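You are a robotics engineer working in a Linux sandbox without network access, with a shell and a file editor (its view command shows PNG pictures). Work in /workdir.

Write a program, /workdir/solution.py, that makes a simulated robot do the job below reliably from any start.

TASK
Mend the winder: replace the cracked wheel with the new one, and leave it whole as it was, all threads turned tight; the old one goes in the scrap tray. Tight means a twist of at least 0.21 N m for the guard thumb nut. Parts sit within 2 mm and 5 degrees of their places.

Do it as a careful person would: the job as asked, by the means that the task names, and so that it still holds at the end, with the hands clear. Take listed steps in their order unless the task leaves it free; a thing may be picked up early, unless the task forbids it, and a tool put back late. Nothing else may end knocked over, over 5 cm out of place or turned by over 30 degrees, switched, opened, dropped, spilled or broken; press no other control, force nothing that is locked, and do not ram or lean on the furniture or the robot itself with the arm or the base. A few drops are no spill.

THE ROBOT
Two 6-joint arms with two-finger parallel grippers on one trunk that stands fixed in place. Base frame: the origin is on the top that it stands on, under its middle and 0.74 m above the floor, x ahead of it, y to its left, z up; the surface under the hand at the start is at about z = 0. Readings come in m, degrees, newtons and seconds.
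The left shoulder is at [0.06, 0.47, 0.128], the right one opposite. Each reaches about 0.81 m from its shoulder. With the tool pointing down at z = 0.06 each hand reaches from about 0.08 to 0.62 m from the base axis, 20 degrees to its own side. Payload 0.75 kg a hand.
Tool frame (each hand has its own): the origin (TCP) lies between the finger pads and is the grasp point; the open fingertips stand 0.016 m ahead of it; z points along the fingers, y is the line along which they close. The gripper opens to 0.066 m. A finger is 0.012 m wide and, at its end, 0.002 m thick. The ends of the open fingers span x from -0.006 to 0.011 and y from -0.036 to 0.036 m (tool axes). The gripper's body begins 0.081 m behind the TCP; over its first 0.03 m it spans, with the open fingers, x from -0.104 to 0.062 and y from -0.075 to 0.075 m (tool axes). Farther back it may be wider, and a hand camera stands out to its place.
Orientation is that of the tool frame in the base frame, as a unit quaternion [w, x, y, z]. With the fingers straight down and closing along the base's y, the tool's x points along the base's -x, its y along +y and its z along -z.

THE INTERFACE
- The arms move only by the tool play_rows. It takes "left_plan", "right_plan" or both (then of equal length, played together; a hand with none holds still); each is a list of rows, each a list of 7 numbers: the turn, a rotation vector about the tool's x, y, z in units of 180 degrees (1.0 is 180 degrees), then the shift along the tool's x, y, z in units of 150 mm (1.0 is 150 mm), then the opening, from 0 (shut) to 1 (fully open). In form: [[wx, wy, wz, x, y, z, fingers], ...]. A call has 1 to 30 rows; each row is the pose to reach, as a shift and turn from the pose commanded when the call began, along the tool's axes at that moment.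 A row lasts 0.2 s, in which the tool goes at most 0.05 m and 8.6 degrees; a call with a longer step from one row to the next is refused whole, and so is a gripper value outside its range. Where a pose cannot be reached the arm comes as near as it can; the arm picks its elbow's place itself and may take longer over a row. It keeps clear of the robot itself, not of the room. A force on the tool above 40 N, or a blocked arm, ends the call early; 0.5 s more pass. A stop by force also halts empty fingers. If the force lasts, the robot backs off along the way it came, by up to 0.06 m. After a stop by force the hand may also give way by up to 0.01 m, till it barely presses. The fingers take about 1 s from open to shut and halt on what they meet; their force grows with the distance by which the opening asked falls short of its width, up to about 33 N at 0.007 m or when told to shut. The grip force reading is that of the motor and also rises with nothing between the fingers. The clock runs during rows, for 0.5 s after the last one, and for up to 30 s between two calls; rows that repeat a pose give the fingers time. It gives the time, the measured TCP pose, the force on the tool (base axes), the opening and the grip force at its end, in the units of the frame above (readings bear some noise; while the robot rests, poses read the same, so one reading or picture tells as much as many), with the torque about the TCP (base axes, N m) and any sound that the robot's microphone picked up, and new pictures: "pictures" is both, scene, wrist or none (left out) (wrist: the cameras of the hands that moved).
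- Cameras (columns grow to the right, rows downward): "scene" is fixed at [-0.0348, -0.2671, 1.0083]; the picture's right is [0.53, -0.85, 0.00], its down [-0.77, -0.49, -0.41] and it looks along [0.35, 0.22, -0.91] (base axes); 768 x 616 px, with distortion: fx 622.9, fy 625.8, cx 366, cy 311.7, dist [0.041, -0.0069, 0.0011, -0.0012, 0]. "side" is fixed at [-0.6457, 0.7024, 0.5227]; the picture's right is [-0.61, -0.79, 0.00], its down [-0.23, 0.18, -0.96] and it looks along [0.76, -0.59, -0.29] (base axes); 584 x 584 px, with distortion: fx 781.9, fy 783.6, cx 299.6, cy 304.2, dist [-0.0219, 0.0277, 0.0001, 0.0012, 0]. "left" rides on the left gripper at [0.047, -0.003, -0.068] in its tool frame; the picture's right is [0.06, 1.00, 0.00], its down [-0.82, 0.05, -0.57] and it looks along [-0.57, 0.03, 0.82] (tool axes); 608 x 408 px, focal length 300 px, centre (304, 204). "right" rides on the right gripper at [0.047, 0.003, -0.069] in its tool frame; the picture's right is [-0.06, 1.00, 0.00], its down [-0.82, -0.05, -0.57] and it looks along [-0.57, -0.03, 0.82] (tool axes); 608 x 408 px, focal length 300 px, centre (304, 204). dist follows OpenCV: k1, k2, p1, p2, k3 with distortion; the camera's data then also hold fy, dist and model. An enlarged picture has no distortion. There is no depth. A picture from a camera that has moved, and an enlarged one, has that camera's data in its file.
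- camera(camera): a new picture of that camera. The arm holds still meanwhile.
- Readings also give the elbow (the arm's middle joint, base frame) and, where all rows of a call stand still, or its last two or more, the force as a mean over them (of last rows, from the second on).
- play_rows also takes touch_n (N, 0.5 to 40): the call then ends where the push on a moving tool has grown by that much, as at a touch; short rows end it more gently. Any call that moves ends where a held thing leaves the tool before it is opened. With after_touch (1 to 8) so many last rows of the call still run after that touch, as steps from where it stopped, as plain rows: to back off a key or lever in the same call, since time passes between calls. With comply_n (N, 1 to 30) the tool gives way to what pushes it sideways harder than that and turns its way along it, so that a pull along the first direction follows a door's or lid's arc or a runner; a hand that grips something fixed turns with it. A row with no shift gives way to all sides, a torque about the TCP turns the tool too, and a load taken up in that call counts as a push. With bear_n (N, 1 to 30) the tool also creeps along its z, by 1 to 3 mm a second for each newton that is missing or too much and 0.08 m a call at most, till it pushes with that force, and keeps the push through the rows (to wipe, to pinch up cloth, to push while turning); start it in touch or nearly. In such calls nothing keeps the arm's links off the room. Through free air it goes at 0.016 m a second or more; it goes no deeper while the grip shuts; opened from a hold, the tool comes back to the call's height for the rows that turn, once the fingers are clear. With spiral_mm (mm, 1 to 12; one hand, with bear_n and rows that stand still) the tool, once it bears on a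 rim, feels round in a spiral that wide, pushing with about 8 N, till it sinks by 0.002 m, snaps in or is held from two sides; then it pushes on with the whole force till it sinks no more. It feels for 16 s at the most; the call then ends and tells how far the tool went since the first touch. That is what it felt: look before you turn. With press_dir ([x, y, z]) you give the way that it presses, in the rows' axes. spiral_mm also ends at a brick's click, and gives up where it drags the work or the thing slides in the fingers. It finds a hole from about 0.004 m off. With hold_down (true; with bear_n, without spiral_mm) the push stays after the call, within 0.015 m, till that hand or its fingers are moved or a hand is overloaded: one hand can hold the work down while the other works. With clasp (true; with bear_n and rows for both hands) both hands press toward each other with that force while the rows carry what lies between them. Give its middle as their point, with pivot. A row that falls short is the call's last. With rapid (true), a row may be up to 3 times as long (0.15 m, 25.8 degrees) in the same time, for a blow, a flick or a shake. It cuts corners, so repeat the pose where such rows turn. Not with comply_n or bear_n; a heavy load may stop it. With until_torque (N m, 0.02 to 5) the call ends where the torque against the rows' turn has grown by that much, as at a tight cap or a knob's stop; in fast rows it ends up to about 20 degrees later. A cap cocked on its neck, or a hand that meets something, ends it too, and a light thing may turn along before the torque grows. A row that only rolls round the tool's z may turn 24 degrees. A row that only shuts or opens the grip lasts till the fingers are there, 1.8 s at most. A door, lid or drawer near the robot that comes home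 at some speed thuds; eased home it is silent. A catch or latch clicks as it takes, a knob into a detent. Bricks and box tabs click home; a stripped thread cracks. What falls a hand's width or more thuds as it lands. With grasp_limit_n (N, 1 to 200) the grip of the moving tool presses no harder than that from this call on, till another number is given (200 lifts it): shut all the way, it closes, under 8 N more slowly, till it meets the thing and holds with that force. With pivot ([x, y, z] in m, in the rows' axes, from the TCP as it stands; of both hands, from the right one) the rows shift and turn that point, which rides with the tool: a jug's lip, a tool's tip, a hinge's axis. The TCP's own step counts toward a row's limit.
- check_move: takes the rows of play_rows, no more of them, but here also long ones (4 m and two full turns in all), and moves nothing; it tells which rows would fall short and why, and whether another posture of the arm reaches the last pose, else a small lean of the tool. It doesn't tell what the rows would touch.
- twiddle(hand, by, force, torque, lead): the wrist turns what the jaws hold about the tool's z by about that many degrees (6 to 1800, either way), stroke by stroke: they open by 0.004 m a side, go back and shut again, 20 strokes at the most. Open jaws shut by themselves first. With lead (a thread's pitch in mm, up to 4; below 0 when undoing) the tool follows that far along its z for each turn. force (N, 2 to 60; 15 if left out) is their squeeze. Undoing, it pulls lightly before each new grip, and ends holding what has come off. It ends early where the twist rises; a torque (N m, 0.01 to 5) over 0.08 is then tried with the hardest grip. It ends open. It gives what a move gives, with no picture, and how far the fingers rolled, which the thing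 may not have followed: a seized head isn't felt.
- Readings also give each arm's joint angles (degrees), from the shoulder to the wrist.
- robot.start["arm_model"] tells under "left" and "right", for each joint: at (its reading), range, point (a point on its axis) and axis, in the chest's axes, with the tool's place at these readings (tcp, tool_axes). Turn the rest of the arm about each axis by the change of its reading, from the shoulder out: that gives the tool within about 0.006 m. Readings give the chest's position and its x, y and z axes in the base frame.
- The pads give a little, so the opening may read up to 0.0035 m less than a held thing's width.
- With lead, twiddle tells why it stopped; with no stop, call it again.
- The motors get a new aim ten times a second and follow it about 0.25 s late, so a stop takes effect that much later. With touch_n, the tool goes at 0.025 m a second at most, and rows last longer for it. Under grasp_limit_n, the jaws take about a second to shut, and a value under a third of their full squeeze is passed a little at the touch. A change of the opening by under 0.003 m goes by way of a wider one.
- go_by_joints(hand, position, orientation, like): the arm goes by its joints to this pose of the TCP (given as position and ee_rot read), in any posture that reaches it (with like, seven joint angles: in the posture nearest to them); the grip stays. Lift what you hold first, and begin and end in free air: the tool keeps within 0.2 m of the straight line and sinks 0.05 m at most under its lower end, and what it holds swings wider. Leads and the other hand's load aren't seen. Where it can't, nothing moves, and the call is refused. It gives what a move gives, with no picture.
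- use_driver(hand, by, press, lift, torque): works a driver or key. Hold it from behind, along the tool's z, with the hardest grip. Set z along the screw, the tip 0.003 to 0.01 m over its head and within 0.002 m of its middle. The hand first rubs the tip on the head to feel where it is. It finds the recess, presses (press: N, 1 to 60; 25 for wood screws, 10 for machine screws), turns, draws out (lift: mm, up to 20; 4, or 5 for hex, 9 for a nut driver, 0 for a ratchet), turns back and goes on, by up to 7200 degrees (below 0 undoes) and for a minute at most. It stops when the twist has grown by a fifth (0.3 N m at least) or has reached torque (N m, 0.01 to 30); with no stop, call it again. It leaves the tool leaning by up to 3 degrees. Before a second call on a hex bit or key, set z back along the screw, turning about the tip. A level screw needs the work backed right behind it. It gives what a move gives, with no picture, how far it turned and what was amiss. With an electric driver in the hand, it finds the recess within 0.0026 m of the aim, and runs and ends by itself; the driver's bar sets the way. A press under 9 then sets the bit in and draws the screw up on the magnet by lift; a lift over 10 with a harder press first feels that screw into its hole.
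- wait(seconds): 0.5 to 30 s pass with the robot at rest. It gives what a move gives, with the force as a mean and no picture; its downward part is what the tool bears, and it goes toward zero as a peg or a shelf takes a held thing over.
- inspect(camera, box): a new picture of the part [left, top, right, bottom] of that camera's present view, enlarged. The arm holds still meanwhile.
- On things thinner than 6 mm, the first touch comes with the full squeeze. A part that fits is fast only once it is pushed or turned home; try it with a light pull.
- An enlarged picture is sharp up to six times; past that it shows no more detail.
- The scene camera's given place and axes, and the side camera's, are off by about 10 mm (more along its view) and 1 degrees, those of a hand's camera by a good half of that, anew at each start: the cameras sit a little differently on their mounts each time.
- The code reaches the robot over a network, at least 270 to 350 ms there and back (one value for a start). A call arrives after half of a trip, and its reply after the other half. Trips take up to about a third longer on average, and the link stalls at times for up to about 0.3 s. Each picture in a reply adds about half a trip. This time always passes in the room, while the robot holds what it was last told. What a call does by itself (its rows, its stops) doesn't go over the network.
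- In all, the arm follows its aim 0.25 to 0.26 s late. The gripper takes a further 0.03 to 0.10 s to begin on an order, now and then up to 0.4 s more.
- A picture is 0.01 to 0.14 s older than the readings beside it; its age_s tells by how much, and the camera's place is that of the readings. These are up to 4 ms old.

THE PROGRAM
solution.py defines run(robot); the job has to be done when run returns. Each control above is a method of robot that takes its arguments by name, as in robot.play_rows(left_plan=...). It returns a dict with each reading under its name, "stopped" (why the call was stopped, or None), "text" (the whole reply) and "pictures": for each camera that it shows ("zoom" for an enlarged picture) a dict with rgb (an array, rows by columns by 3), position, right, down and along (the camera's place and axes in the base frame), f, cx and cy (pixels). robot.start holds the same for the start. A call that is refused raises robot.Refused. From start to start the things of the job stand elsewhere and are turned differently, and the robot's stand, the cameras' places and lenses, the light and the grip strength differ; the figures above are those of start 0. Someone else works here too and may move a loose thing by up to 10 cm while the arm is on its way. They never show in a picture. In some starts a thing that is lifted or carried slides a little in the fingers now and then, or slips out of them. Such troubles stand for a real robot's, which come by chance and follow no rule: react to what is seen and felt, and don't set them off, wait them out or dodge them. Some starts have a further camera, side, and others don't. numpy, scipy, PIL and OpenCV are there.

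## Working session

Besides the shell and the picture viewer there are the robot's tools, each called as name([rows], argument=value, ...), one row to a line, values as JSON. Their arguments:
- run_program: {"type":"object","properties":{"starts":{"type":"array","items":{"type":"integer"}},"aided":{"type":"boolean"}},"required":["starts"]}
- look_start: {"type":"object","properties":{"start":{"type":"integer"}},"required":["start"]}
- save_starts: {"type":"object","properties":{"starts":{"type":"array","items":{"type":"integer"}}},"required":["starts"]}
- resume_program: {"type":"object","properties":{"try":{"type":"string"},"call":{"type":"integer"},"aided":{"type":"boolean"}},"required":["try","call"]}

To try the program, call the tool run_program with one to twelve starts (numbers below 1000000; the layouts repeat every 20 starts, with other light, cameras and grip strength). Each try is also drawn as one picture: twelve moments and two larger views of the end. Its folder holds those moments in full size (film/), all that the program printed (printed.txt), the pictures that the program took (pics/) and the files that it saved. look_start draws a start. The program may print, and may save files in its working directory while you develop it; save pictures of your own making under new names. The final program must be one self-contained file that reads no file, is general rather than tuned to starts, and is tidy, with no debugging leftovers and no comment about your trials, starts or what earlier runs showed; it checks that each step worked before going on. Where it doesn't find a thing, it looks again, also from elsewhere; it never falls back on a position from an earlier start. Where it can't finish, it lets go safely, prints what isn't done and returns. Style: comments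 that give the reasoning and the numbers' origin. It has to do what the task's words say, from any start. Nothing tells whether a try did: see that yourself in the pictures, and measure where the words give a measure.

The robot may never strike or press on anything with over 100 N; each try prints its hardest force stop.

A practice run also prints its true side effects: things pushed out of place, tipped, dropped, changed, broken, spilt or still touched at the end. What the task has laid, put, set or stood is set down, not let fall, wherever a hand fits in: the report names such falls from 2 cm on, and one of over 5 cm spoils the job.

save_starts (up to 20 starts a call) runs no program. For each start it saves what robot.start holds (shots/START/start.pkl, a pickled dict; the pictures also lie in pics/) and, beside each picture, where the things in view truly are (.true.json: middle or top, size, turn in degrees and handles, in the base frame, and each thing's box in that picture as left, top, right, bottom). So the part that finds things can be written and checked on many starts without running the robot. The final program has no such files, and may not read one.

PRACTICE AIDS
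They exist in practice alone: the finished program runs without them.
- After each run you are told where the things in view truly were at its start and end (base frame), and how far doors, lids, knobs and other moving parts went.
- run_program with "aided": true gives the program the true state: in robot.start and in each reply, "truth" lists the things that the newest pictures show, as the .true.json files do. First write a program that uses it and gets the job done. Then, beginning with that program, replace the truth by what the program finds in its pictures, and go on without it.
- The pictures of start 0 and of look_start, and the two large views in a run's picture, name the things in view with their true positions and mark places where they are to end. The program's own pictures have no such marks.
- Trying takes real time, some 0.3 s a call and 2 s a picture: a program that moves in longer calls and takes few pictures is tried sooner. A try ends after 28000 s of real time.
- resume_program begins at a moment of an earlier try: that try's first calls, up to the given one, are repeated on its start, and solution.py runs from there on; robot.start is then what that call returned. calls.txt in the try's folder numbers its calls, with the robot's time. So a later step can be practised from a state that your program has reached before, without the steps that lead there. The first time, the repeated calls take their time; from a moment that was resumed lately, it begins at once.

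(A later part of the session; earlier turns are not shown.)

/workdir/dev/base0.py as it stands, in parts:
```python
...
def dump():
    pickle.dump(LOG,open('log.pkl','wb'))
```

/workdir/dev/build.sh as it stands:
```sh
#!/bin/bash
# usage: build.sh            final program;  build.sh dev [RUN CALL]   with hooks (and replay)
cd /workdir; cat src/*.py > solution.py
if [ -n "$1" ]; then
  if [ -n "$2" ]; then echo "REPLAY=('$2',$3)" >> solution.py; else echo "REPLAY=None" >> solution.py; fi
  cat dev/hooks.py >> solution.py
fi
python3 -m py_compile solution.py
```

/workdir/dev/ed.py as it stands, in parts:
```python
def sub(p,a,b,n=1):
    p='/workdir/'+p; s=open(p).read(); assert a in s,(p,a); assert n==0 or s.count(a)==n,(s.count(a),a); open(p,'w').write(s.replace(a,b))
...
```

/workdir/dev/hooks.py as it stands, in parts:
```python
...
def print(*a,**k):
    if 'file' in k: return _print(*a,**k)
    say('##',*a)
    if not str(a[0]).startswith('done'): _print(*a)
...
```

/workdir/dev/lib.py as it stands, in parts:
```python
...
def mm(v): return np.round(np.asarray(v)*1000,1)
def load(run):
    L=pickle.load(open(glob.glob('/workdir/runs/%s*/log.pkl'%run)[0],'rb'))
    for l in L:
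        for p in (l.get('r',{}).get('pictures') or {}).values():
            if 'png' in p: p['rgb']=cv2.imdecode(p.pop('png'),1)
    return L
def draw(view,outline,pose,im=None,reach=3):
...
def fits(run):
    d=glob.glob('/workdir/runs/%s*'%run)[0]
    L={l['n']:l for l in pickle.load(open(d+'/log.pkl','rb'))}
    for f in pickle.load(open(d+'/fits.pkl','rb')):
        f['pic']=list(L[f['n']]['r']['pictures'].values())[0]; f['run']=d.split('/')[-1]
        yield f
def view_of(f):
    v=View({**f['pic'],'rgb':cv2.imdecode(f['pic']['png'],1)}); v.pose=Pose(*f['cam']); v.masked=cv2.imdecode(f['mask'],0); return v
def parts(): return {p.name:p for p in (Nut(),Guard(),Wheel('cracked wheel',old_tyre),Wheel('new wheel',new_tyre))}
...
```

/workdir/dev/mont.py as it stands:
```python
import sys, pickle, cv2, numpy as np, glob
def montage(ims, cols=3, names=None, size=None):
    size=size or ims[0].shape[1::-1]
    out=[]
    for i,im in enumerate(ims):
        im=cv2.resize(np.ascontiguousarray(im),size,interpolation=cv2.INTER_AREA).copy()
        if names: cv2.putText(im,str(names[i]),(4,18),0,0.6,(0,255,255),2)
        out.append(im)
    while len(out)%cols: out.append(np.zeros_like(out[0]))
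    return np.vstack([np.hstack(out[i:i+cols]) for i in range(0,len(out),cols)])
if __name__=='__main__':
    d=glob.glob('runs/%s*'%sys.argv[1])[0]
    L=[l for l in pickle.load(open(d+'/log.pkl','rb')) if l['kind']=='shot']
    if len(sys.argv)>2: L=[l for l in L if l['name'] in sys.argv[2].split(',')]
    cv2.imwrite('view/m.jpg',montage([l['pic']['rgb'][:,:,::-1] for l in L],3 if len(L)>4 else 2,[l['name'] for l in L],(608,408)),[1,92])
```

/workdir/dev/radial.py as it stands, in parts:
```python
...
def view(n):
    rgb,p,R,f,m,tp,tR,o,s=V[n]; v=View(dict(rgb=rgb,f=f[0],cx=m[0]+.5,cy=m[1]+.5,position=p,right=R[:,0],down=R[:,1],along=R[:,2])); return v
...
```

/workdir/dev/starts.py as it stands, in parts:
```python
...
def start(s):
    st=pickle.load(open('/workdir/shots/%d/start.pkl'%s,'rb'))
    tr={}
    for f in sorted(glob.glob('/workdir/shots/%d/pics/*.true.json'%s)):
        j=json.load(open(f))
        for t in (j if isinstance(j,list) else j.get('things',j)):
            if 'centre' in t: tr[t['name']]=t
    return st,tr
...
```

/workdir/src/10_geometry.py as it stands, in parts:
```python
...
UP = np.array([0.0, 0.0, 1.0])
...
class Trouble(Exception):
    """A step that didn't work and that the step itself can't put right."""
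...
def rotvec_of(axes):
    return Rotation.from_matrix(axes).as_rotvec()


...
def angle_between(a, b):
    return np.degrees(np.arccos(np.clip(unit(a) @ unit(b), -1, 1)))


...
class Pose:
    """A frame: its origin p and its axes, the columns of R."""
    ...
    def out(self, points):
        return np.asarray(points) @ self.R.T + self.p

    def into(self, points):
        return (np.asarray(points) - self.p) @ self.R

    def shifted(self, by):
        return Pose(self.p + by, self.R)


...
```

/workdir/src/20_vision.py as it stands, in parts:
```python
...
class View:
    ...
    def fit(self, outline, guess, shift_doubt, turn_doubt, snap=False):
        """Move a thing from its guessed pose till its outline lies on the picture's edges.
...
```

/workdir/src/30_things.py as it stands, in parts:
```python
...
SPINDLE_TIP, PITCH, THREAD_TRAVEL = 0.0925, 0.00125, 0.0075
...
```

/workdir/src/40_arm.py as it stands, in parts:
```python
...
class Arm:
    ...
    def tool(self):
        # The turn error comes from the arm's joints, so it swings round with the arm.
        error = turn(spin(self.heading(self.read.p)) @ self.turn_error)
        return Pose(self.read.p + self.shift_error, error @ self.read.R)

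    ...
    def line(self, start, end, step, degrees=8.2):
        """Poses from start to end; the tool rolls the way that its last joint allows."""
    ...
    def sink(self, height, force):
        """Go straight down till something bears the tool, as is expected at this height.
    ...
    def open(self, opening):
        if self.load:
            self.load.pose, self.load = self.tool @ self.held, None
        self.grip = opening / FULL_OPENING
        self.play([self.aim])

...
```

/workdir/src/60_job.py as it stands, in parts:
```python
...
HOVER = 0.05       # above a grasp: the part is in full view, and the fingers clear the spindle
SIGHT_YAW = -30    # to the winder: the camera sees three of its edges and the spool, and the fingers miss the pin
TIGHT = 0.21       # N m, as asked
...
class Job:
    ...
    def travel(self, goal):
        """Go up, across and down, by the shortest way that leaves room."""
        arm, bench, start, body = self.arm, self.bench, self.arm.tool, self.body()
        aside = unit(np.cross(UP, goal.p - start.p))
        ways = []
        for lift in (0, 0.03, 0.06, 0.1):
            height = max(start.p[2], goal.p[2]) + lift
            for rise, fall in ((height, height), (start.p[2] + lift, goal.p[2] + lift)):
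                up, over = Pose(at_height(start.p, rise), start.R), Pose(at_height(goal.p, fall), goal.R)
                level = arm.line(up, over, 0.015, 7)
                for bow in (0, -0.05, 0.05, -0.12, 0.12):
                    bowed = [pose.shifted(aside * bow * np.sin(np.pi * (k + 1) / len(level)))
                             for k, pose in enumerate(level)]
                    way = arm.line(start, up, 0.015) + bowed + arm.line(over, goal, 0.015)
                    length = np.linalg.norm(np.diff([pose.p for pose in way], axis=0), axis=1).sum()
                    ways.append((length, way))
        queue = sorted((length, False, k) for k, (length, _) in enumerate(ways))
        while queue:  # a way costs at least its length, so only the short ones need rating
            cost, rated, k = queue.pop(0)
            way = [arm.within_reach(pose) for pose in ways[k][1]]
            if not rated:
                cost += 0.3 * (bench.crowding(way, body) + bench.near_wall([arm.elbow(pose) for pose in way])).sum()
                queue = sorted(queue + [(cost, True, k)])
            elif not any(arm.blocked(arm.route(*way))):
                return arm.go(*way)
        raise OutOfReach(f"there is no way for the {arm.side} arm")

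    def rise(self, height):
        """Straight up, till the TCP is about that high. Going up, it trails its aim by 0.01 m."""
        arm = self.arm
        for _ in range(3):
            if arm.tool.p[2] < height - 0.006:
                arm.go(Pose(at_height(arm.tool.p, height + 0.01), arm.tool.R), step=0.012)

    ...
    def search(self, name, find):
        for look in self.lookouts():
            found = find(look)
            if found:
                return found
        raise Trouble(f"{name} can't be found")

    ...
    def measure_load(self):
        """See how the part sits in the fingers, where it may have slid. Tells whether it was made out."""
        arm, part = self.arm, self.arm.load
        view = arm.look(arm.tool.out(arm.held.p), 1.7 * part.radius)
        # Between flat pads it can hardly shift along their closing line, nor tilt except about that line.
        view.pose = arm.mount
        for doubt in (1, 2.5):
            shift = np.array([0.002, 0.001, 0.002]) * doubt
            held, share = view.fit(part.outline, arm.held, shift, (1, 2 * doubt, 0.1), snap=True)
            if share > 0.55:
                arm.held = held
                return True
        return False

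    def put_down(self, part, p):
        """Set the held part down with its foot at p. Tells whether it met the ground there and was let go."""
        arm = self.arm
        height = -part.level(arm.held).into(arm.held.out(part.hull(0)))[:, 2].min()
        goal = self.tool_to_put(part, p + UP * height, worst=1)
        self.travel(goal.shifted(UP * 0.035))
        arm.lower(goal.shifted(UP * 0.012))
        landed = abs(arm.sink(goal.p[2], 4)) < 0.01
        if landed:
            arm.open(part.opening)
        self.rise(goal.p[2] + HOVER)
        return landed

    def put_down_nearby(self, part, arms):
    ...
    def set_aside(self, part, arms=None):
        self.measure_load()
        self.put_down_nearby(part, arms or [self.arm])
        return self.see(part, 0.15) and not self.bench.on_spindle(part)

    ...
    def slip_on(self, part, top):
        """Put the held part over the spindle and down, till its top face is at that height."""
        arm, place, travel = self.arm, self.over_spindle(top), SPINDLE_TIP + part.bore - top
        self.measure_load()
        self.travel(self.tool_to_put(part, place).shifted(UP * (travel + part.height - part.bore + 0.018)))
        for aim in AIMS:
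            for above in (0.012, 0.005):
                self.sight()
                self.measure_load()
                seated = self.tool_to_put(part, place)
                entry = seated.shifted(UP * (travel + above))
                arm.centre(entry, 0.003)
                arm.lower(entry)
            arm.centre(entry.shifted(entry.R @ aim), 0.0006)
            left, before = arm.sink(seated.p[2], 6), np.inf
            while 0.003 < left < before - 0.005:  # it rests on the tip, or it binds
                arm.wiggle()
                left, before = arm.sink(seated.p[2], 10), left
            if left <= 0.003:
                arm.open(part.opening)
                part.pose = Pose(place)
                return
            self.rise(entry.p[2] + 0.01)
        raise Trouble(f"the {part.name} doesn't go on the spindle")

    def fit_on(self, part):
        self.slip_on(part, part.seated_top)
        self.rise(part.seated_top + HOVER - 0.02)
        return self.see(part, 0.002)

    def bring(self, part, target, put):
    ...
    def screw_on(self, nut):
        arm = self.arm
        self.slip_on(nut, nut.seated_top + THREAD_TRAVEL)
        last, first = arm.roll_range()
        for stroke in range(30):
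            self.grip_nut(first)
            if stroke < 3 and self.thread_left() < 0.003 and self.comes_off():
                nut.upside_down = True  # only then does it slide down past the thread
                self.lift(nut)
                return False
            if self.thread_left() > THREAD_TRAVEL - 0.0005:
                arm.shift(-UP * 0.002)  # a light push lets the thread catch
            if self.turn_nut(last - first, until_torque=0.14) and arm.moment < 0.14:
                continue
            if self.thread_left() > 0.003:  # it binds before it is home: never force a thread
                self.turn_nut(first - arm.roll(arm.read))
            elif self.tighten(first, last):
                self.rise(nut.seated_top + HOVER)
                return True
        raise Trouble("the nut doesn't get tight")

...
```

```bash
cd /workdir && cat dev/hooks.py dev/lib.py dev/g.sh dev/t.sh dev/showfit.py dev/ed.py; ls; ls tries 2>/dev/null | tail -20
```

```text
# ======================= development hooks =======================
import pickle, time, glob, traceback, sys
np.set_printoptions(precision=4, suppress=True, linewidth=220)
LOG=[]; TRACE=open('trace.txt','w'); FITS=[]
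def mm(v): return np.round(np.asarray(v)*1000,1)
def say(*a): print(*a,file=TRACE,flush=True)
_print=print
def print(*a,**k):
    if 'file' in k: return _print(*a,**k)
    say('##',*a)
    if not str(a[0]).startswith('done'): _print(*a)
def pack(r):
    r=dict(r); r['pictures']={k:{**{a:b for a,b in p.items() if a!='rgb'},'png':cv2.imencode('.png',p['rgb'])[1]} for k,p in (r.get('pictures') or {}).items()}
    return r
def unpack(r):
    r=dict(r); r['pictures']={k:{**p,'rgb':cv2.imdecode(p['png'],1)} for k,p in r['pictures'].items()}
    return r
def where():
    names=[f.name for f in traceback.extract_stack() if f.name not in ('<module>','<lambda>','run','_run','call','where','wrapped','play','<listcomp>','fit') and f.filename==__file__]
    return '>'.join(names[-3:])
class Spy:
    def __init__(s,robot):
        s._r=robot; s.start=robot.start; s.Refused=robot.Refused; s.n=0; s.truth={}; s.queue=[]
        if REPLAY:
            old=pickle.load(open(glob.glob('/workdir/runs/%s*/log.pkl'%REPLAY[0])[0],'rb'))
            s.start=unpack(old[0]['r']); s.queue=old[1:REPLAY[1]+1]
        LOG.append(dict(n=0,call='start',r=pack(s.start))); s.keep(s.start)
    def keep(s,r):
        for t in r.get('truth') or []:
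            if 'centre' in t: s.truth[t['name']]={**t,'n':s.n}
    def __getattr__(s,name):
        def call(**kw):
            if s.queue:
                l=s.queue.pop(0); assert l['call']==name,('replay differs',l['n'],l['call'],name); r=unpack(l['r'])
            else: r=getattr(s._r,name)(**kw)
            s.n+=1; s.keep(r); LOG.append(dict(n=s.n,call=name,kw=kw,r=pack(r),where=where()))
            if name=='play_rows':
                a=[a for a in JOB.arms if a.side+'_plan' in kw][0]; sd=a.side; W=JOB.bench.winder
                p=np.array(r[sd+'_position'])+a.shift_error-(W.p if W else 0)
                more=[l for l in r['text'].split('\n') if l and not l.startswith(('left_','right_','left joints','right joints','chest','time','stopped'))]
                say('%4d %s %5.0f %s'%(s.n,sd[0],r['time'],where()),len(kw[sd+'_plan']),'p',*mm(p),'lag',*mm(a.aim.p-a.read.p).round().astype(int),'F',*r[sd+'_force'],'M',r[sd+'_moment'][2],'o',round(r[sd+'_opening']*1000,1),(r['stopped'] or '')[:150],*more)
                for m in more:
                    if 'leant' in m or 'reach' in m: _print(s.n,m[:120])
            if name=='check_move' and 'short' in r['text']: say('%4d    check %s'%(s.n,where()),re.sub(r'(\d+, )+',lambda m:m[0].split()[0]+'..',r['text'])[:140])
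            return r
        return call
TRUE={'thumb nut':'guard thumb nut','guard':'wheel guard','cracked wheel':'cracked wheel','new wheel':'new wheel'}
def truth_of(part):
    t=SPY.truth.get(TRUE[part.name]); 
    if not t or t['n']<SPY.n-1 or SPY.spindle is None: return None
    return np.array(t['centre'])+UP*part.height/2-SPY.spindle, t.get('tilt')
_fit=View.fit
def fit(self,outline,guess,sd,td,snap=False):
    pose,share=_fit(self,outline,guess,sd,td,snap)
    part=[p for p in JOB.bench.parts if p.outline==outline]; kind=part[0].name if part else outline.__name__; more=''
    if part and JOB.bench.winder:
        inhand=where().endswith('measure_load'); P=JOB.arm.tool@pose if inhand else pose; t=truth_of(part[0])
        more='at %s tilt %.1f'%(mm(P.p-JOB.bench.winder.p),angle_between(P.R[:,2],UP))+(' ERR %s truetilt %s'%(mm(P.p-JOB.bench.winder.p-t[0]),t[1]) if t else '')+(' held %s'%mm(pose.p) if inhand else '')
    say('%4d    fit %s %s share %.2f moved %s %s'%(SPY.n,where(),kind,share,mm(pose.p-guess.p),np.round(np.degrees(rotvec_of(pose.R@guess.R.T)),1)),more)
    FITS.append(dict(n=SPY.n,kind=kind,where=where(),cam=(self.pose.p,self.pose.R),guess=(guess.p,guess.R),got=(pose.p,pose.R),share=share,sd=sd,td=td,snap=snap,mask=cv2.imencode('.png',self.masked)[1],truth=part and truth_of(part[0]),W=JOB.bench.winder and (JOB.bench.winder.p,JOB.bench.winder.R),tool=JOB.arm and (JOB.arm.tool.p,JOB.arm.tool.R),opening=JOB.arm and JOB.arm.opening))
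    return pose,share
View.fit=fit
_mo=Tumbled.make_out
def make_out(self,look,guess):
    V=[]; S=[]
    def lk(*a): V.append(look(*a)); return V[-1]
    pose=_mo(self,lk,guess); t=SPY.truth.get(TRUE[self.name]); v=V[0]; P=pose or guess
    true=t and np.array(t['centre'])-SPY.spindle+JOB.bench.winder.p
    say('%4d    fit %s tumbled %s'%(SPY.n,where(),self.name),'%.2f'%v.agreement(self.outline,pose)[0] if pose else 'none','at',mm(P.p-JOB.bench.winder.p).round(),'t%.0f y%.0f'%(angle_between(P.R[:,2],UP),bearing(P.R[:,2])%180),*(('ERR',mm(P.p-true).round(),'true',t['tilt'],(t['yaw']+90)%180) if t else ()))
    FITS.append(dict(n=SPY.n,kind='tumbled '+self.name,where=where(),cam=(v.pose.p,v.pose.R),guess=(guess.p,guess.R),got=(P.p,P.R),share=float(bool(pose)),mask=cv2.imencode('.png',v.masked)[1],truth=t and (true,t['tilt'],t['yaw']),W=(JOB.bench.winder.p,JOB.bench.winder.R)))
    return pose
Tumbled.make_out=make_out
_cand=View.candidates
def candidates(self,*a,**k):
    c=_cand(self,*a,**k); say('%4d    scan %s'%(SPY.n,where()),[round(float(s),2) for _,s in c][:6]); return c
View.candidates=candidates
_init=Job.__init__
def init(self,robot):
    global JOB; JOB=self; _init(self,robot)
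Job.__init__=init
_run=run
def run(robot):
    global SPY
    SPY=Spy(robot); g=SPY.truth.get('wheel guard'); SPY.spindle=at_height(g['centre'],0) if g else None; t=time.time()
    try: _run(SPY)
    except Exception: _print(traceback.format_exc()[-900:]); say(traceback.format_exc())
    finally:
        pickle.dump(LOG,open('log.pkl','wb')); pickle.dump(FITS,open('fits.pkl','wb')); _print('real s',round(time.time()-t))
import glob, pickle, cv2, numpy as np
for _f in sorted(glob.glob('/workdir/src/*.py')): exec(compile(open(_f).read(),_f,'exec'))
np.set_printoptions(precision=4, suppress=True, linewidth=220)
from mont import montage
def mm(v): return np.round(np.asarray(v)*1000,1)
def load(run):
    L=pickle.load(open(glob.glob('/workdir/runs/%s*/log.pkl'%run)[0],'rb'))
    for l in L:
        for p in (l.get('r',{}).get('pictures') or {}).values():
            if 'png' in p: p['rgb']=cv2.imdecode(p.pop('png'),1)
    return L
def draw(view,outline,pose,im=None,reach=3):
    if im is None:
        im=view.rgb[:,:,::-1].astype(np.uint8).copy()
        cv2.drawContours(im,cv2.findContours(view.masked,cv2.RETR_LIST,cv2.CHAIN_APPROX_SIMPLE)[0],-1,(255,128,0),1)
    for p,t,n,a,b in outline(pose.into(view.pose.p)):
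        if not len(p): continue
        e,nn,seen,found=view.edges(pose.out(p),t@pose.R.T,n@pose.R.T,a,b,reach)
        uv=view.project(pose.out(p))
        for u,ee,s,f in zip(uv,e,seen,found):
            if s: cv2.circle(im,(int(round(u[0])),int(round(u[1]))),1,(0,255,0) if f and np.linalg.norm(u-ee)<1.2 else (255,0,255),-1)
    return im
def fits(run):
    d=glob.glob('/workdir/runs/%s*'%run)[0]
    L={l['n']:l for l in pickle.load(open(d+'/log.pkl','rb'))}
    for f in pickle.load(open(d+'/fits.pkl','rb')):
        f['pic']=list(L[f['n']]['r']['pictures'].values())[0]; f['run']=d.split('/')[-1]
        yield f
def view_of(f):
    v=View({**f['pic'],'rgb':cv2.imdecode(f['pic']['png'],1)}); v.pose=Pose(*f['cam']); v.masked=cv2.imdecode(f['mask'],0); return v
def parts(): return {p.name:p for p in (Nut(),Guard(),Wheel('cracked wheel',old_tyre),Wheel('new wheel',new_tyre))}
def outline_of(f): return Tumbled(parts()[f['kind'][8:]]).outline if f['kind'].startswith('tumbled') else parts()[f['kind']].outline if f['kind'] in parts() else fingers_outline(f['opening']) if f['kind']=='<lambda>' else globals()[f['kind']]
#!/bin/bash
# g.sh RUN from to : very compact trace (good fits, tumbled fits, stops, notes)
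/workdir/dev/t.sh $1 $2 $3 . 400 | awk '/^##/ || /STOP|out of reach|shut_on/ || (/ fit / && /tumbled/ && !/ none /) || (/ fit / && /share 0\.[6-9]|share 0.5[5-9]|share 1/ && !/measure_load/) || (ALL && / fit /)' ALL=$4 | sed -E 's/moved \[[^]]*\] \[[^]]*\]//; s/winder_outline/W/; s/(find_part|see|[a-z_]*)>confirm>make_out/\1/; s/truetilt/tt/; s/share //; s/ +/ /g; s/(cracked|new) wheel/\1/; s/thumb nut/nut/; s/the commanded pose.*//; s/\.[0-9]( |\])/\1/g; s/stops so far.*//; s/the force on the tool //; s/\(the readings.*//; s/changed by as much.*/touch/; s/left hand out of reach.*can: //; s/tilt [0-9]+ //' | cut -c1-${5:-150}
#!/bin/bash
# t.sh RUN from to [pattern]
awk -v a=$2 -v b=$3 '($1+0>=a && $1+0<=b && $1!="##") || ($1=="##" && last>=a && last<=b) {print} $1!="##"{last=$1+0}' /workdir/runs/$1*/trace.txt | grep -E "${4:-.}" | sed -E 's/ +/ /g; s/\[ /[/g; s/stopped in row/STOP/; s/\((left|right) hand\): //' | cut -c1-${5:-210}
from lib import *
import sys
ims=[];names=[]
for arg in sys.argv[1:]:
    run,ns=arg.split(':'); ns=[int(x) for x in ns.split(',')]; F={f['n']:f for f in fits(run)}
    L=None
    for n in ns:
        if n in F: f=F[n]; ims.append(draw(view_of(f),outline_of(f),Pose(*f['got']))); names.append('%s %d %.2f'%(run[-7:],n,f['share']))
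        else:
            L=L or {l['n']:l for l in load(run)}; ims.append(list(L[n]['r']['pictures'].values())[0]['rgb'][:,:,::-1]); names.append('%s %d'%(run[-7:],n))
sz=(608,408) if len(ims)<=6 else (456,306)
cv2.imwrite('view/m.jpg',montage(ims,2 if len(ims) in(2,4) else 3 if len(ims)<=9 else 4,names,sz),[1,90])
def sub(p,a,b,n=1):
    p='/workdir/'+p; s=open(p).read(); assert a in s,(p,a); assert n==0 or s.count(a)==n,(s.count(a),a); open(p,'w').write(s.replace(a,b))
def between(p,a,b,new):
    p='/workdir/'+p; s=open(p).read(); i=s.index(a); j=s.index(b,i) if b else len(s); open(p,'w').write(s[:i]+new+s[j:])
__pycache__
dev
pics
runs
shots
solution.py
src
start0
view
```

```bash
cd /workdir && ls runs | wc -l; ls runs | tail -14; grep -n "guard" runs/027_start171/trace.txt | grep fit | head -20 | cut -c1-220; df -h /workdir | tail -1
```

```text
107
026_start150
026_start151
027_start160
027_start161
027_start162
027_start163
027_start164
027_start165
027_start166
027_start167
027_start168
027_start169
027_start170
027_start171
142: 149    fit see>confirm>make_out guard share 1.00 moved [ 0.  -0.   0.1] [0.  0.2 0. ] at [ 0.  -0.  72.1] tilt 0.2 ERR [ 0.  -0.   0.1] truetilt 0
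151: 159    fit see>confirm>make_out guard share 0.98 moved [-0.1  0.2  0.5] [0.3 0.2 0. ] at [-0.1  0.2 72.6] tilt 0.4 ERR [-0.1  0.2  0.6] truetilt 0
157: 165    fit see>confirm>make_out guard share 0.90 moved [ 0.1  0.2 -0. ] [-0.3  0.   0. ] at [ 0.   0.4 72.6] tilt 0.3 ERR [0.  0.4 0.6] truetilt 0
160: 168    fit bring>set_aside>measure_load guard share 0.44 moved [ 1.8 -0.8  5.1] [0.4 1.7 0. ] at [ -2.7  -0.7 122.3] tilt 2.0 ERR [-1.7  0.3  4.3] truetilt 6 held [ 2.3 -1.1  5.8]
161: 168    fit bring>set_aside>measure_load guard share 0.54 moved [ 1.6 -0.4  6.5] [-0.3  1.   0. ] at [ -2.3  -0.6 120.9] tilt 1.2 ERR [-1.3  0.4  2.9] truetilt 6 held [ 2.1 -0.7  7.2]
262:## stopped, as the guard can't be set down. Not done: take off the guard; put the cracked wheel in the tray; fit the new wheel; fit the guard; screw the nut on tight; look it all over
/dev/vda        252G  8.5G   73G  11% /
```

```bash
cd /workdir && cat > dev/heldstats.py <<'EOF'
import glob,re,sys,collections
import numpy as np
rows=[]
for d in sorted(glob.glob('/workdir/runs/0*')):
    try: T=open(d+'/trace.txt').read().split('\n')
    except: continue
    for l in T:
        m=re.search(r'^ *(\d+) +fit (\S*measure_load) (.*?) share ([\d.]+) moved \[(.*?)\] \[(.*?)\].*ERR \[(.*?)\] truetilt (\S+) held \[(.*?)\]',l)
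        if m: rows.append((d.split('/')[-1],int(m[1]),m[3],float(m[4]),np.array(m[5].split(),float),np.array(m[7].split(),float),m[8],np.array(m[9].split(),float)))
print(len(rows))
for r in rows:
    if r[0]>='015' and (r[3]<0.56 or np.abs(r[4]).max()>2.5 or (r[6]!='None' and 4<float(r[6])<20)) and not r[0].startswith(('021','022','023','024','025','026')): print(*r)
EOF
python3 dev/heldstats.py | cut -c1-150 | head -70
```

```text
805
015_start0 64 thumb nut 0.22 [-0.7  0.1  1.4] [-0.5  1.7 -2.8] 3 [-0.7  0.1  6.9]
015_start0 64 thumb nut 0.21 [ 1.3  0.7 -1.5] [-0.8 -0.6  0.1] 3 [1.3 0.7 4. ]
016_start1 206 new wheel 0.77 [-0.3 -0.1  1.2] [ 1.8  1.9 -4.4] 6 [-2.1  0.3  7.7]
016_start1 322 new wheel 0.73 [-1.3  0.4  2.9] [ 0.2 -0.6 -2.3] 1 [-0.7 -0.1  7. ]
016_start1 337 new wheel 0.74 [-0.  0.  0.] [ 0.1 -0.4 -2.9] 5 [-1.8 -0.5  9.3]
016_start5 271 new wheel 0.77 [-0.1 -0.   0.2] [ 1.2 -1.4 -3.8] 6 [-1.3  0.3 10. ]
016_start5 274 new wheel 0.75 [ 0. -0. -0.] [-0.3 -1.5 -2.7] 5 [-1.2  0.3 10. ]
016_start5 279 new wheel 0.76 [ 0. -0. -0.] [ 0.7 -1.3 -2.3] 5 [-1.2  0.3 10. ]
017_start12 91 thumb nut 0.14 [-3.4  0.1 -1.2] [ 62.1 -45.2  64.5] 35 [-3.4  0.   5.5]
017_start12 91 thumb nut 0.14 [-3.9  0.2  0.2] [ 61.8 -44.7  63.1] 35 [-3.9  0.1  7. ]
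017_start17 134 thumb nut 0.89 [-0.1 -0.1 -0. ] [-3.6  2.3 -2.2] 8 [-0.6 -0.   4. ]
017_start17 146 thumb nut 0.91 [-0.1  0.   0.1] [ 1.   1.  -3.1] 15 [-0.7 -0.   4.1]
018_start7 193 new wheel 0.97 [-0.7 -1.8  6. ] [-0.1  3.8 -3.9] 1 [-1.5  0.1 10.2]
018_start7 533 new wheel 0.89 [ 0.2 -0.1 -0.3] [ 0.7 -0.5 -0.2] 7 [-1.6  0.1  9.9]
027_start168 190 cracked wheel 0.83 [-0.6 -0.5  4.6] [ 2.8  0.9 -0.4] 3 [ 1.3 -0.1  8.5]
027_start171 168 guard 0.44 [ 1.8 -0.8  5.1] [-1.7  0.3  4.3] 6 [ 2.3 -1.1  5.8]
027_start171 168 guard 0.54 [ 1.6 -0.4  6.5] [-1.3  0.4  2.9] 6 [ 2.1 -0.7  7.2]
```

```bash
cd /workdir && cat > /tmp/t1.py <<'EOF'
import sys; sys.path.insert(0,'/workdir/dev')
from lib import *
F=[f for f in fits('027_start171') if f['n']==168]
f=F[0]; v=view_of(f); P=parts()['guard']; g=Pose(*f['guess']); T=Pose(*f['tool'])
print('guess',mm(g.p),'true held',mm(T.into(f['truth'][0]+f['W'][0])))
ims=[]
for dz in (0,0.005,0.01):
  for sd,td in (((0.002,0.001,0.002),(1,2,0.1)),((0.005,0.0025,0.005),(1,5,0.1)),((0.005,0.0025,0.005),(5,5,0.1))):
    h,s=v.fit(P.outline,g.shifted(UP*dz),np.array(sd),td,snap=True)
    print(dz,sd,td,round(s,2),mm(h.p),np.round(np.degrees(rotvec_of(h.R@g.R.T)),1))
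    ims.append(draw(v,P.outline,h))
cv2.imwrite('/workdir/view/m.jpg',montage(ims[-2:],2,['a','b'],(608,408)),[1,90])
EOF
python3 /tmp/t1.py
```

```text
guess [ 0.5 -0.3  0.8] true held [ 1.   0.1 10.1]
0 (0.002, 0.001, 0.002) (1, 2, 0.1) 0.44 [ 2.3 -1.1  5.8] [0.4 1.7 0. ]
0 (0.005, 0.0025, 0.005) (1, 5, 0.1) 0.54 [ 2.1 -0.7  7.2] [-0.3  1.   0. ]
0 (0.005, 0.0025, 0.005) (5, 5, 0.1) 0.97 [ 1.9 -0.7 10.2] [-7.2 -0.4 -0. ]
0.005 (0.002, 0.001, 0.002) (1, 2, 0.1) 0.52 [ 2.1 -0.7  7.2] [-0.3  0.9  0. ]
0.005 (0.005, 0.0025, 0.005) (1, 5, 0.1) 0.41 [ 1.7 -0.6 12.7] [-0.3  0.8  0. ]
0.005 (0.005, 0.0025, 0.005) (5, 5, 0.1) 0.99 [ 1.9 -0.7 10.2] [-7.2 -0.5 -0. ]
0.01 (0.002, 0.001, 0.002) (1, 2, 0.1) 0.4 [ 1.7 -0.6 12.7] [-0.4  0.6  0. ]
0.01 (0.005, 0.0025, 0.005) (1, 5, 0.1) 0.32 [ 1.8 -0.1 10.7] [-0.2  0.5  0. ]
0.01 (0.005, 0.0025, 0.005) (5, 5, 0.1) 0.99 [ 2.  -0.6 10. ] [-7.3 -0.1  0. ]
```

```bash
cd /workdir && cat > dev/held2.py <<'EOF'
from lib import *
import sys
PP=parts(); out=[]
for d in sorted(glob.glob('/workdir/runs/0*')):
    r=d.split('/')[-1]
    if not r.startswith(('016','017','018','019','027')): continue
    seen=set()
    try: FF=list(fits(r+'' if True else r))
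    except Exception as e: continue
    for f in FF:
        if not f['where'].endswith('measure_load') or f['n'] in seen or f['kind'] not in PP: continue
        seen.add(f['n']); v=view_of(f); P=PP[f['kind']]; g=Pose(*f['guess']); T=Pose(*f['tool'])
        a,sa=v.fit(P.outline,g,np.array((0.002,0.001,0.002)),(1,2,0.1),snap=True)
        b,sb=v.fit(P.outline,g,np.array((0.005,0.0025,0.005)),(5,5,0.1),snap=True)
        t=f['truth']
        out.append(dict(run=f['run'],n=f['n'],kind=f['kind'],sa=sa,sb=sb,a=a.p,b=b.p,ta=angle_between((T@a).R[:,2],UP),tb=angle_between((T@b).R[:,2],UP),true=t and T.into(t[0]+f['W'][0]),tt=t and t[1]))
pickle.dump(out,open('/tmp/held2.pkl','wb'))
for k in PP:
    o=[x for x in out if x['kind']==k]; print(k,len(o),'sa pct',np.percentile([x['sa'] for x in o],[1,5,25,50]),'sb',np.percentile([x['sb'] for x in o],[1,5,25,50]))
    print('   |a-b| pct',np.percentile([np.linalg.norm(x['a']-x['b'])*1000 for x in o],[50,90,99]))
for x in out:
    if x['sb']>x['sa']+0.08 or x['sa']<0.6: print(x['run'],x['n'],x['kind'],'%.2f %.2f'%(x['sa'],x['sb']),mm(x['a']),mm(x['b']),'tilt %.0f %.0f'%(x['ta'],x['tb']),'true',x['true'] is not None and mm(x['true']),x['tt'])
EOF
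sed -i "s#d=glob.glob('/workdir/runs/%s\*'%run)\[0\]#d=sorted(glob.glob('/workdir/runs/%s*'%run))[0]#" dev/lib.py; time python3 dev/held2.py | cut -c1-160 | head -60
```

```text
thumb nut 80 sa pct [0.4819 0.8754 0.9186 0.9467] sb [0.5108 0.8514 0.9322 0.9467]
   |a-b| pct [0.0302 0.2692 1.9953]
guard 75 sa pct [0.562  0.6569 0.7668 0.8788] sb [0.6085 0.6585 0.7958 0.8788]
   |a-b| pct [0.0191 0.1419 1.6205]
cracked wheel 30 sa pct [0.5826 0.6033 0.7669 0.8349] sb [0.5799 0.5971 0.7733 0.8365]
   |a-b| pct [0.0285 0.1257 0.7052]
new wheel 165 sa pct [0.8972 0.9231 0.9346 0.9528] sb [0.8972 0.9231 0.9346 0.9528]
   |a-b| pct [0.0015 0.0209 0.0306]
016_start1 148 cracked wheel 0.58 0.58 [-0.5 -0.2  4.7] [-0.5 -0.2  4.9] tilt 2 2 true [-1.9 -2.3  4.6] 1
017_start12 91 thumb nut 0.14 0.12 [-3.4  0.   5.5] [-3.9  0.1  7. ] tilt 2 2 true [-54.5  54.8  72.2] 35
017_start15 83 thumb nut 0.57 0.61 [-0.  -0.   5.2] [ 0.1 -0.2  5. ] tilt 2 2 true [0.6 0.1 5. ] 3
027_start164 211 cracked wheel 0.59 0.58 [ 0.2 -0.1  2.9] [ 0.2 -0.2  2.8] tilt 1 1 true [-5.  -1.8  4.4] 1
027_start171 168 guard 0.44 0.97 [ 2.3 -1.1  5.8] [ 1.9 -0.7 10.2] tilt 2 6 true [ 1.   0.1 10.1] 6
real	2m20.288s
user	2m2.549s
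sys	0m17.595s
```

```bash
cd /workdir && python3 - <<'EOF'
import pickle,numpy as np
o=pickle.load(open('/tmp/held2.pkl','rb'))
for k in ('thumb nut','guard','cracked wheel','new wheel'):
    x=[a for a in o if a['kind']==k and a['tt'] is not None and a['sa']>0.55]
    print(k,len(x),*[np.round(np.percentile([abs(a[c]-a['tt']) for a in x],[50,90,99]),1) for c in('ta','tb')],'diff',np.round(np.percentile([abs(a['ta']-a['tb']) for a in x],[50,90,100]),1))
EOF
```

```text
thumb nut 79 [0.4 0.7 1.2] [0.4 0.8 1. ] diff [0.  0.3 0.6]
guard 74 [0.4 0.8 1.1] [0.4 0.9 1.2] diff [0.  0.2 1.3]
cracked wheel 30 [0.4 0.9 1.2] [0.3 0.9 1.2] diff [0.1 0.2 0.4]
new wheel 165 [0.6 0.9 1.3] [0.6 0.9 1.3] diff [0.  0.1 0.3]
```

```bash
cd /workdir && grep -n -B6 -A8 "joint 5" runs/027_start162/trace.txt | cut -c1-260 | head -50
```

```text
176- 185 l   276 put_down>rise>go 5 p -87.4 -115.9 66.2 lag -4 -2 0 F 0.7 -1.9 -3.0 M 0.03 o 54.8 
177- 186    fit see>confirm>make_out cracked wheel share 0.76 moved [ 0.4  0.9 -0.9] [-0.5 -0.6 -0. ] at [ -89.7 -119.5   13.3] tilt 0.8 ERR [-0.7  0.5 -0.2] truetilt 0
178- 188 l   284 park>travel>go 30 p -3.1 259.9 257.9 lag -2 -2 13 F 0.3 -0.4 -2.4 M 0.02 o 54.8 
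179- 189 l   287 park>travel>go 9 p 58.2 353.1 312.0 lag 1 1 -1 F -1.9 0.7 -3.2 M 0.02 o 54.8 
180- 190 r   288 take_over>get_bearings>open 1 p 58.7 -547.5 310.5 lag 2 1 -3 F -0.2 -0.7 -1.5 M 0.02 o 50.3 
181- 191 r   290 take_over>get_bearings>open 1 p 58.7 -547.5 310.5 lag 1 0 0 F 0.2 0.5 -1.2 M -0.01 o 66.1 
182: 192    check get_bearings>travel>blocked right hand would fall short: row 6,..8 (row 6: joint 5 at its end (1 is at the shoulder); short by 0.049 m and 0.0 degrees; another posture 
183- 194 r   298 get_bearings>travel>go 30 p 124.2 -204.2 339.3 lag 1 0 0 F -5.0 -7.4 -5.9 M 0.05 o 66.1 
184- 195 r   304 get_bearings>travel>go 24 p -25.5 19.9 187.8 lag 2 0 2 F 0.3 0.2 1.0 M -0.02 o 66.1 
185- 197    fit take_over>get_bearings>calibrate <lambda> share 0.97 moved [ 1.2 -0.8  3.9] [-0.3 -0.4  0.2] 
186- 198    scan take_over>get_bearings>candidates [0.91, 0.35]
187- 198    fit pick>take_over>get_bearings winder_outline share 0.74 moved [-0.9  0.6  5.3] [ 0.3 -0.3  2.5] 
188- 199 r   307 bring>pick>open 1 p -11.9 39.2 178.9 lag 1 0 2 F -1.5 -7.6 -2.2 M -0.04 o 66.1 
189- 202 r   312 pick>travel>go 16 p -86.7 -122.4 57.7 lag 1 1 6 F 1.4 7.0 -0.1 M -0.03 o 66.1 
190- 203    fit see>confirm>make_out cracked wheel share 0.71 moved [-0.1  0.1 -3.4] [-0.7 -0.1  0. ] at [ -89.8 -119.4    9.9] tilt 0.8 ERR [-0.8  0.6 -3.6] truetilt 0
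--
243- 258 r   378 put_down>sink>shift 8 p -20.3 -240.5 19.8 lag -2 1 -1 F -0.1 0.7 0.1 M 0.02 o 37.6 stopped in row 7 (right hand): the force on the tool changed by as much as was asked; the commanded pose now lies on the row's line, as far along as t
244- 259 r   379 scrap>put_down>open 1 p -20.5 -241.4 20.0 lag -2 1 0 F -0.2 0.2 0.5 M 0.04 o 54.4 
245- 260 r   381 put_down>rise>go 6 p -20.8 -245.3 77.7 lag -1 2 0 F 0.9 0.2 -3.8 M -0.03 o 54.4 
246- 261    fit see>confirm>make_out cracked wheel share 0.77 moved [-1.  -0.7  0.1] [-0.8 -0.2  0. ] at [ -21.2 -241.2   12.9] tilt 0.8 ERR [-1.2 -0.2 -4.6] truetilt 0
247-## done: put the cracked wheel in the tray
248- 263 r   390 park>travel>go 30 p 92.6 -499.8 382.5 lag 0 4 6 F 0.6 -0.3 -4.2 M -0.01 o 54.4 
249: 264 r   392 park>travel>go 10 p 71.7 -531.5 400.8 lag -1 -2 1 F 0.7 -0.5 -3.4 M -0.04 o 54.4  right hand out of reach, approached as far as the arm can: row 3 (row 3: joint 5 at its end (1 is at the shoulder); short by 0.021 m and 0.0 degrees)
250-## the right arm fell short; trying again
251- 265 r   393 bring>back_off>open 1 p 70.8 -531.6 401.5 lag 0 0 0 F 1.9 0.5 -0.2 M -0.02 o 62.9 
252- 267 r   396 park>travel>go 10 p 59.6 -548.4 313.6 lag 1 0 -1 F 2.5 0.4 3.1 M -0.03 o 62.9 
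253- 268 l   397 bring>pick>open 1 p 58.7 352.9 313.6 lag 2 -1 -2 F -0.5 -0.1 -1.0 M 0.0 o 65.8 
254- 271 l   404 pick>travel>go 22 p 22.1 193.1 78.7 lag 1 0 -4 F 0.3 0.8 1.6 M 0.05 o 65.8 
255- 272    fit see>confirm>make_out new wheel share 0.88 moved [-0.7  0.4 -3. ] [-0. -0.  0.] at [ 19.7 194.9  13.1] tilt 0.0 ERR [ 1.7  1.9 -0.4] truetilt 0
256- 273 l   406 pick>grasp>open 1 p 22.1 193.3 78.4 lag -2 1 -6 F 0.5 1.2 1.6 M 0.03 o 54.8 
257- 275 l   407 grasp>centre>nudge 1 p 19.9 195.0 76.6 lag -2 1 -6 F 1.1 -2.2 1.2 M -0.03 o 54.8 
```

```bash
cd /workdir && cat > /tmp/e1.py <<'EOF'
import sys; sys.path.insert(0,'/workdir/dev')
from ed import *
J='src/60_job.py'
sub(J,'''        # Between flat pads it can hardly shift along their closing line, nor tilt except about that line.
        view.pose = arm.mount
        for doubt in (1, 2.5):
            shift = np.array([0.002, 0.001, 0.002]) * doubt
            held, share = view.fit(part.outline, arm.held, shift, (1, 2 * doubt, 0.1), snap=True)
            if share > 0.55:
                arm.held = held
                return True
        return False
''','''        view.pose = arm.mount
        for doubt in (1, 1.6):
            shift = np.array([0.005, 0.0025, 0.005]) * doubt  # the pads keep it from shifting along their closing line
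            held, share = view.fit(part.outline, arm.held, shift, (5 * doubt, 5 * doubt, 0.1), snap=True)
            if share > 0.55:
                arm.held = held
                return
''')
sub(J,'''"""See how the part sits in the fingers, where it may have slid. Tells whether it was made out."""''','''"""See how the part sits in the fingers, where it may have slid and tilted."""''')
sub(J,'''        landed = abs(arm.sink(goal.p[2], 4)) < 0.01
        if landed:
            arm.open(part.opening)
        self.rise(goal.p[2] + HOVER)
        return landed
''','''        early = arm.sink(goal.p[2], 4)
        if abs(early) < 0.01:
            arm.open(part.opening)
        else:  # it has slid unseen; or something lies there, and the next try will put this right again
            arm.held = arm.held.shifted(-UP * early @ arm.tool.R)
        self.rise(goal.p[2] + HOVER)
        return not arm.load
''')
sub(J,'''        """Put the held part over the spindle and down, till its top face is at that height."""''',
'''        """Put the held part over the spindle and down, till its top face is at that height. Tells whether it went."""''')
sub(J,'''                part.pose = Pose(place)
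                return
            self.rise(entry.p[2] + 0.01)
        raise Trouble(f"the {part.name} doesn't go on the spindle")

    def fit_on(self, part):
        self.slip_on(part, part.seated_top)
''','''                part.pose = Pose(place)
                return True
            self.rise(entry.p[2] + 0.01)
        self.set_aside(part)  # for a new grip
        return False

    def fit_on(self, part):
        if not self.slip_on(part, part.seated_top):
            return False
''')
sub(J,'''        self.slip_on(nut, nut.seated_top + THREAD_TRAVEL)
''','''        if not self.slip_on(nut, nut.seated_top + THREAD_TRAVEL):
            return False
''')
sub(J,'''            for rise, fall in ((height, height), (start.p[2] + lift, goal.p[2] + lift)):
''','''            for rise, fall in np.minimum([(height, height), (start.p[2] + lift, goal.p[2] + lift)], CEILING):
''')
sub(J,'''SIGHT_YAW =''','''CEILING = 0.35     # higher up, the wrist can't bend far enough to point the fingers down
SIGHT_YAW =''')
EOF
python3 /tmp/e1.py && grep -n "measure_load" src/*.py && dev/build.sh dev && echo ok
```

```text
src/60_job.py:285:    def measure_load(self):
src/60_job.py:320:        self.measure_load()
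src/60_job.py:346:        self.measure_load()
src/60_job.py:354:        self.measure_load()
src/60_job.py:359:                self.measure_load()
ok
```

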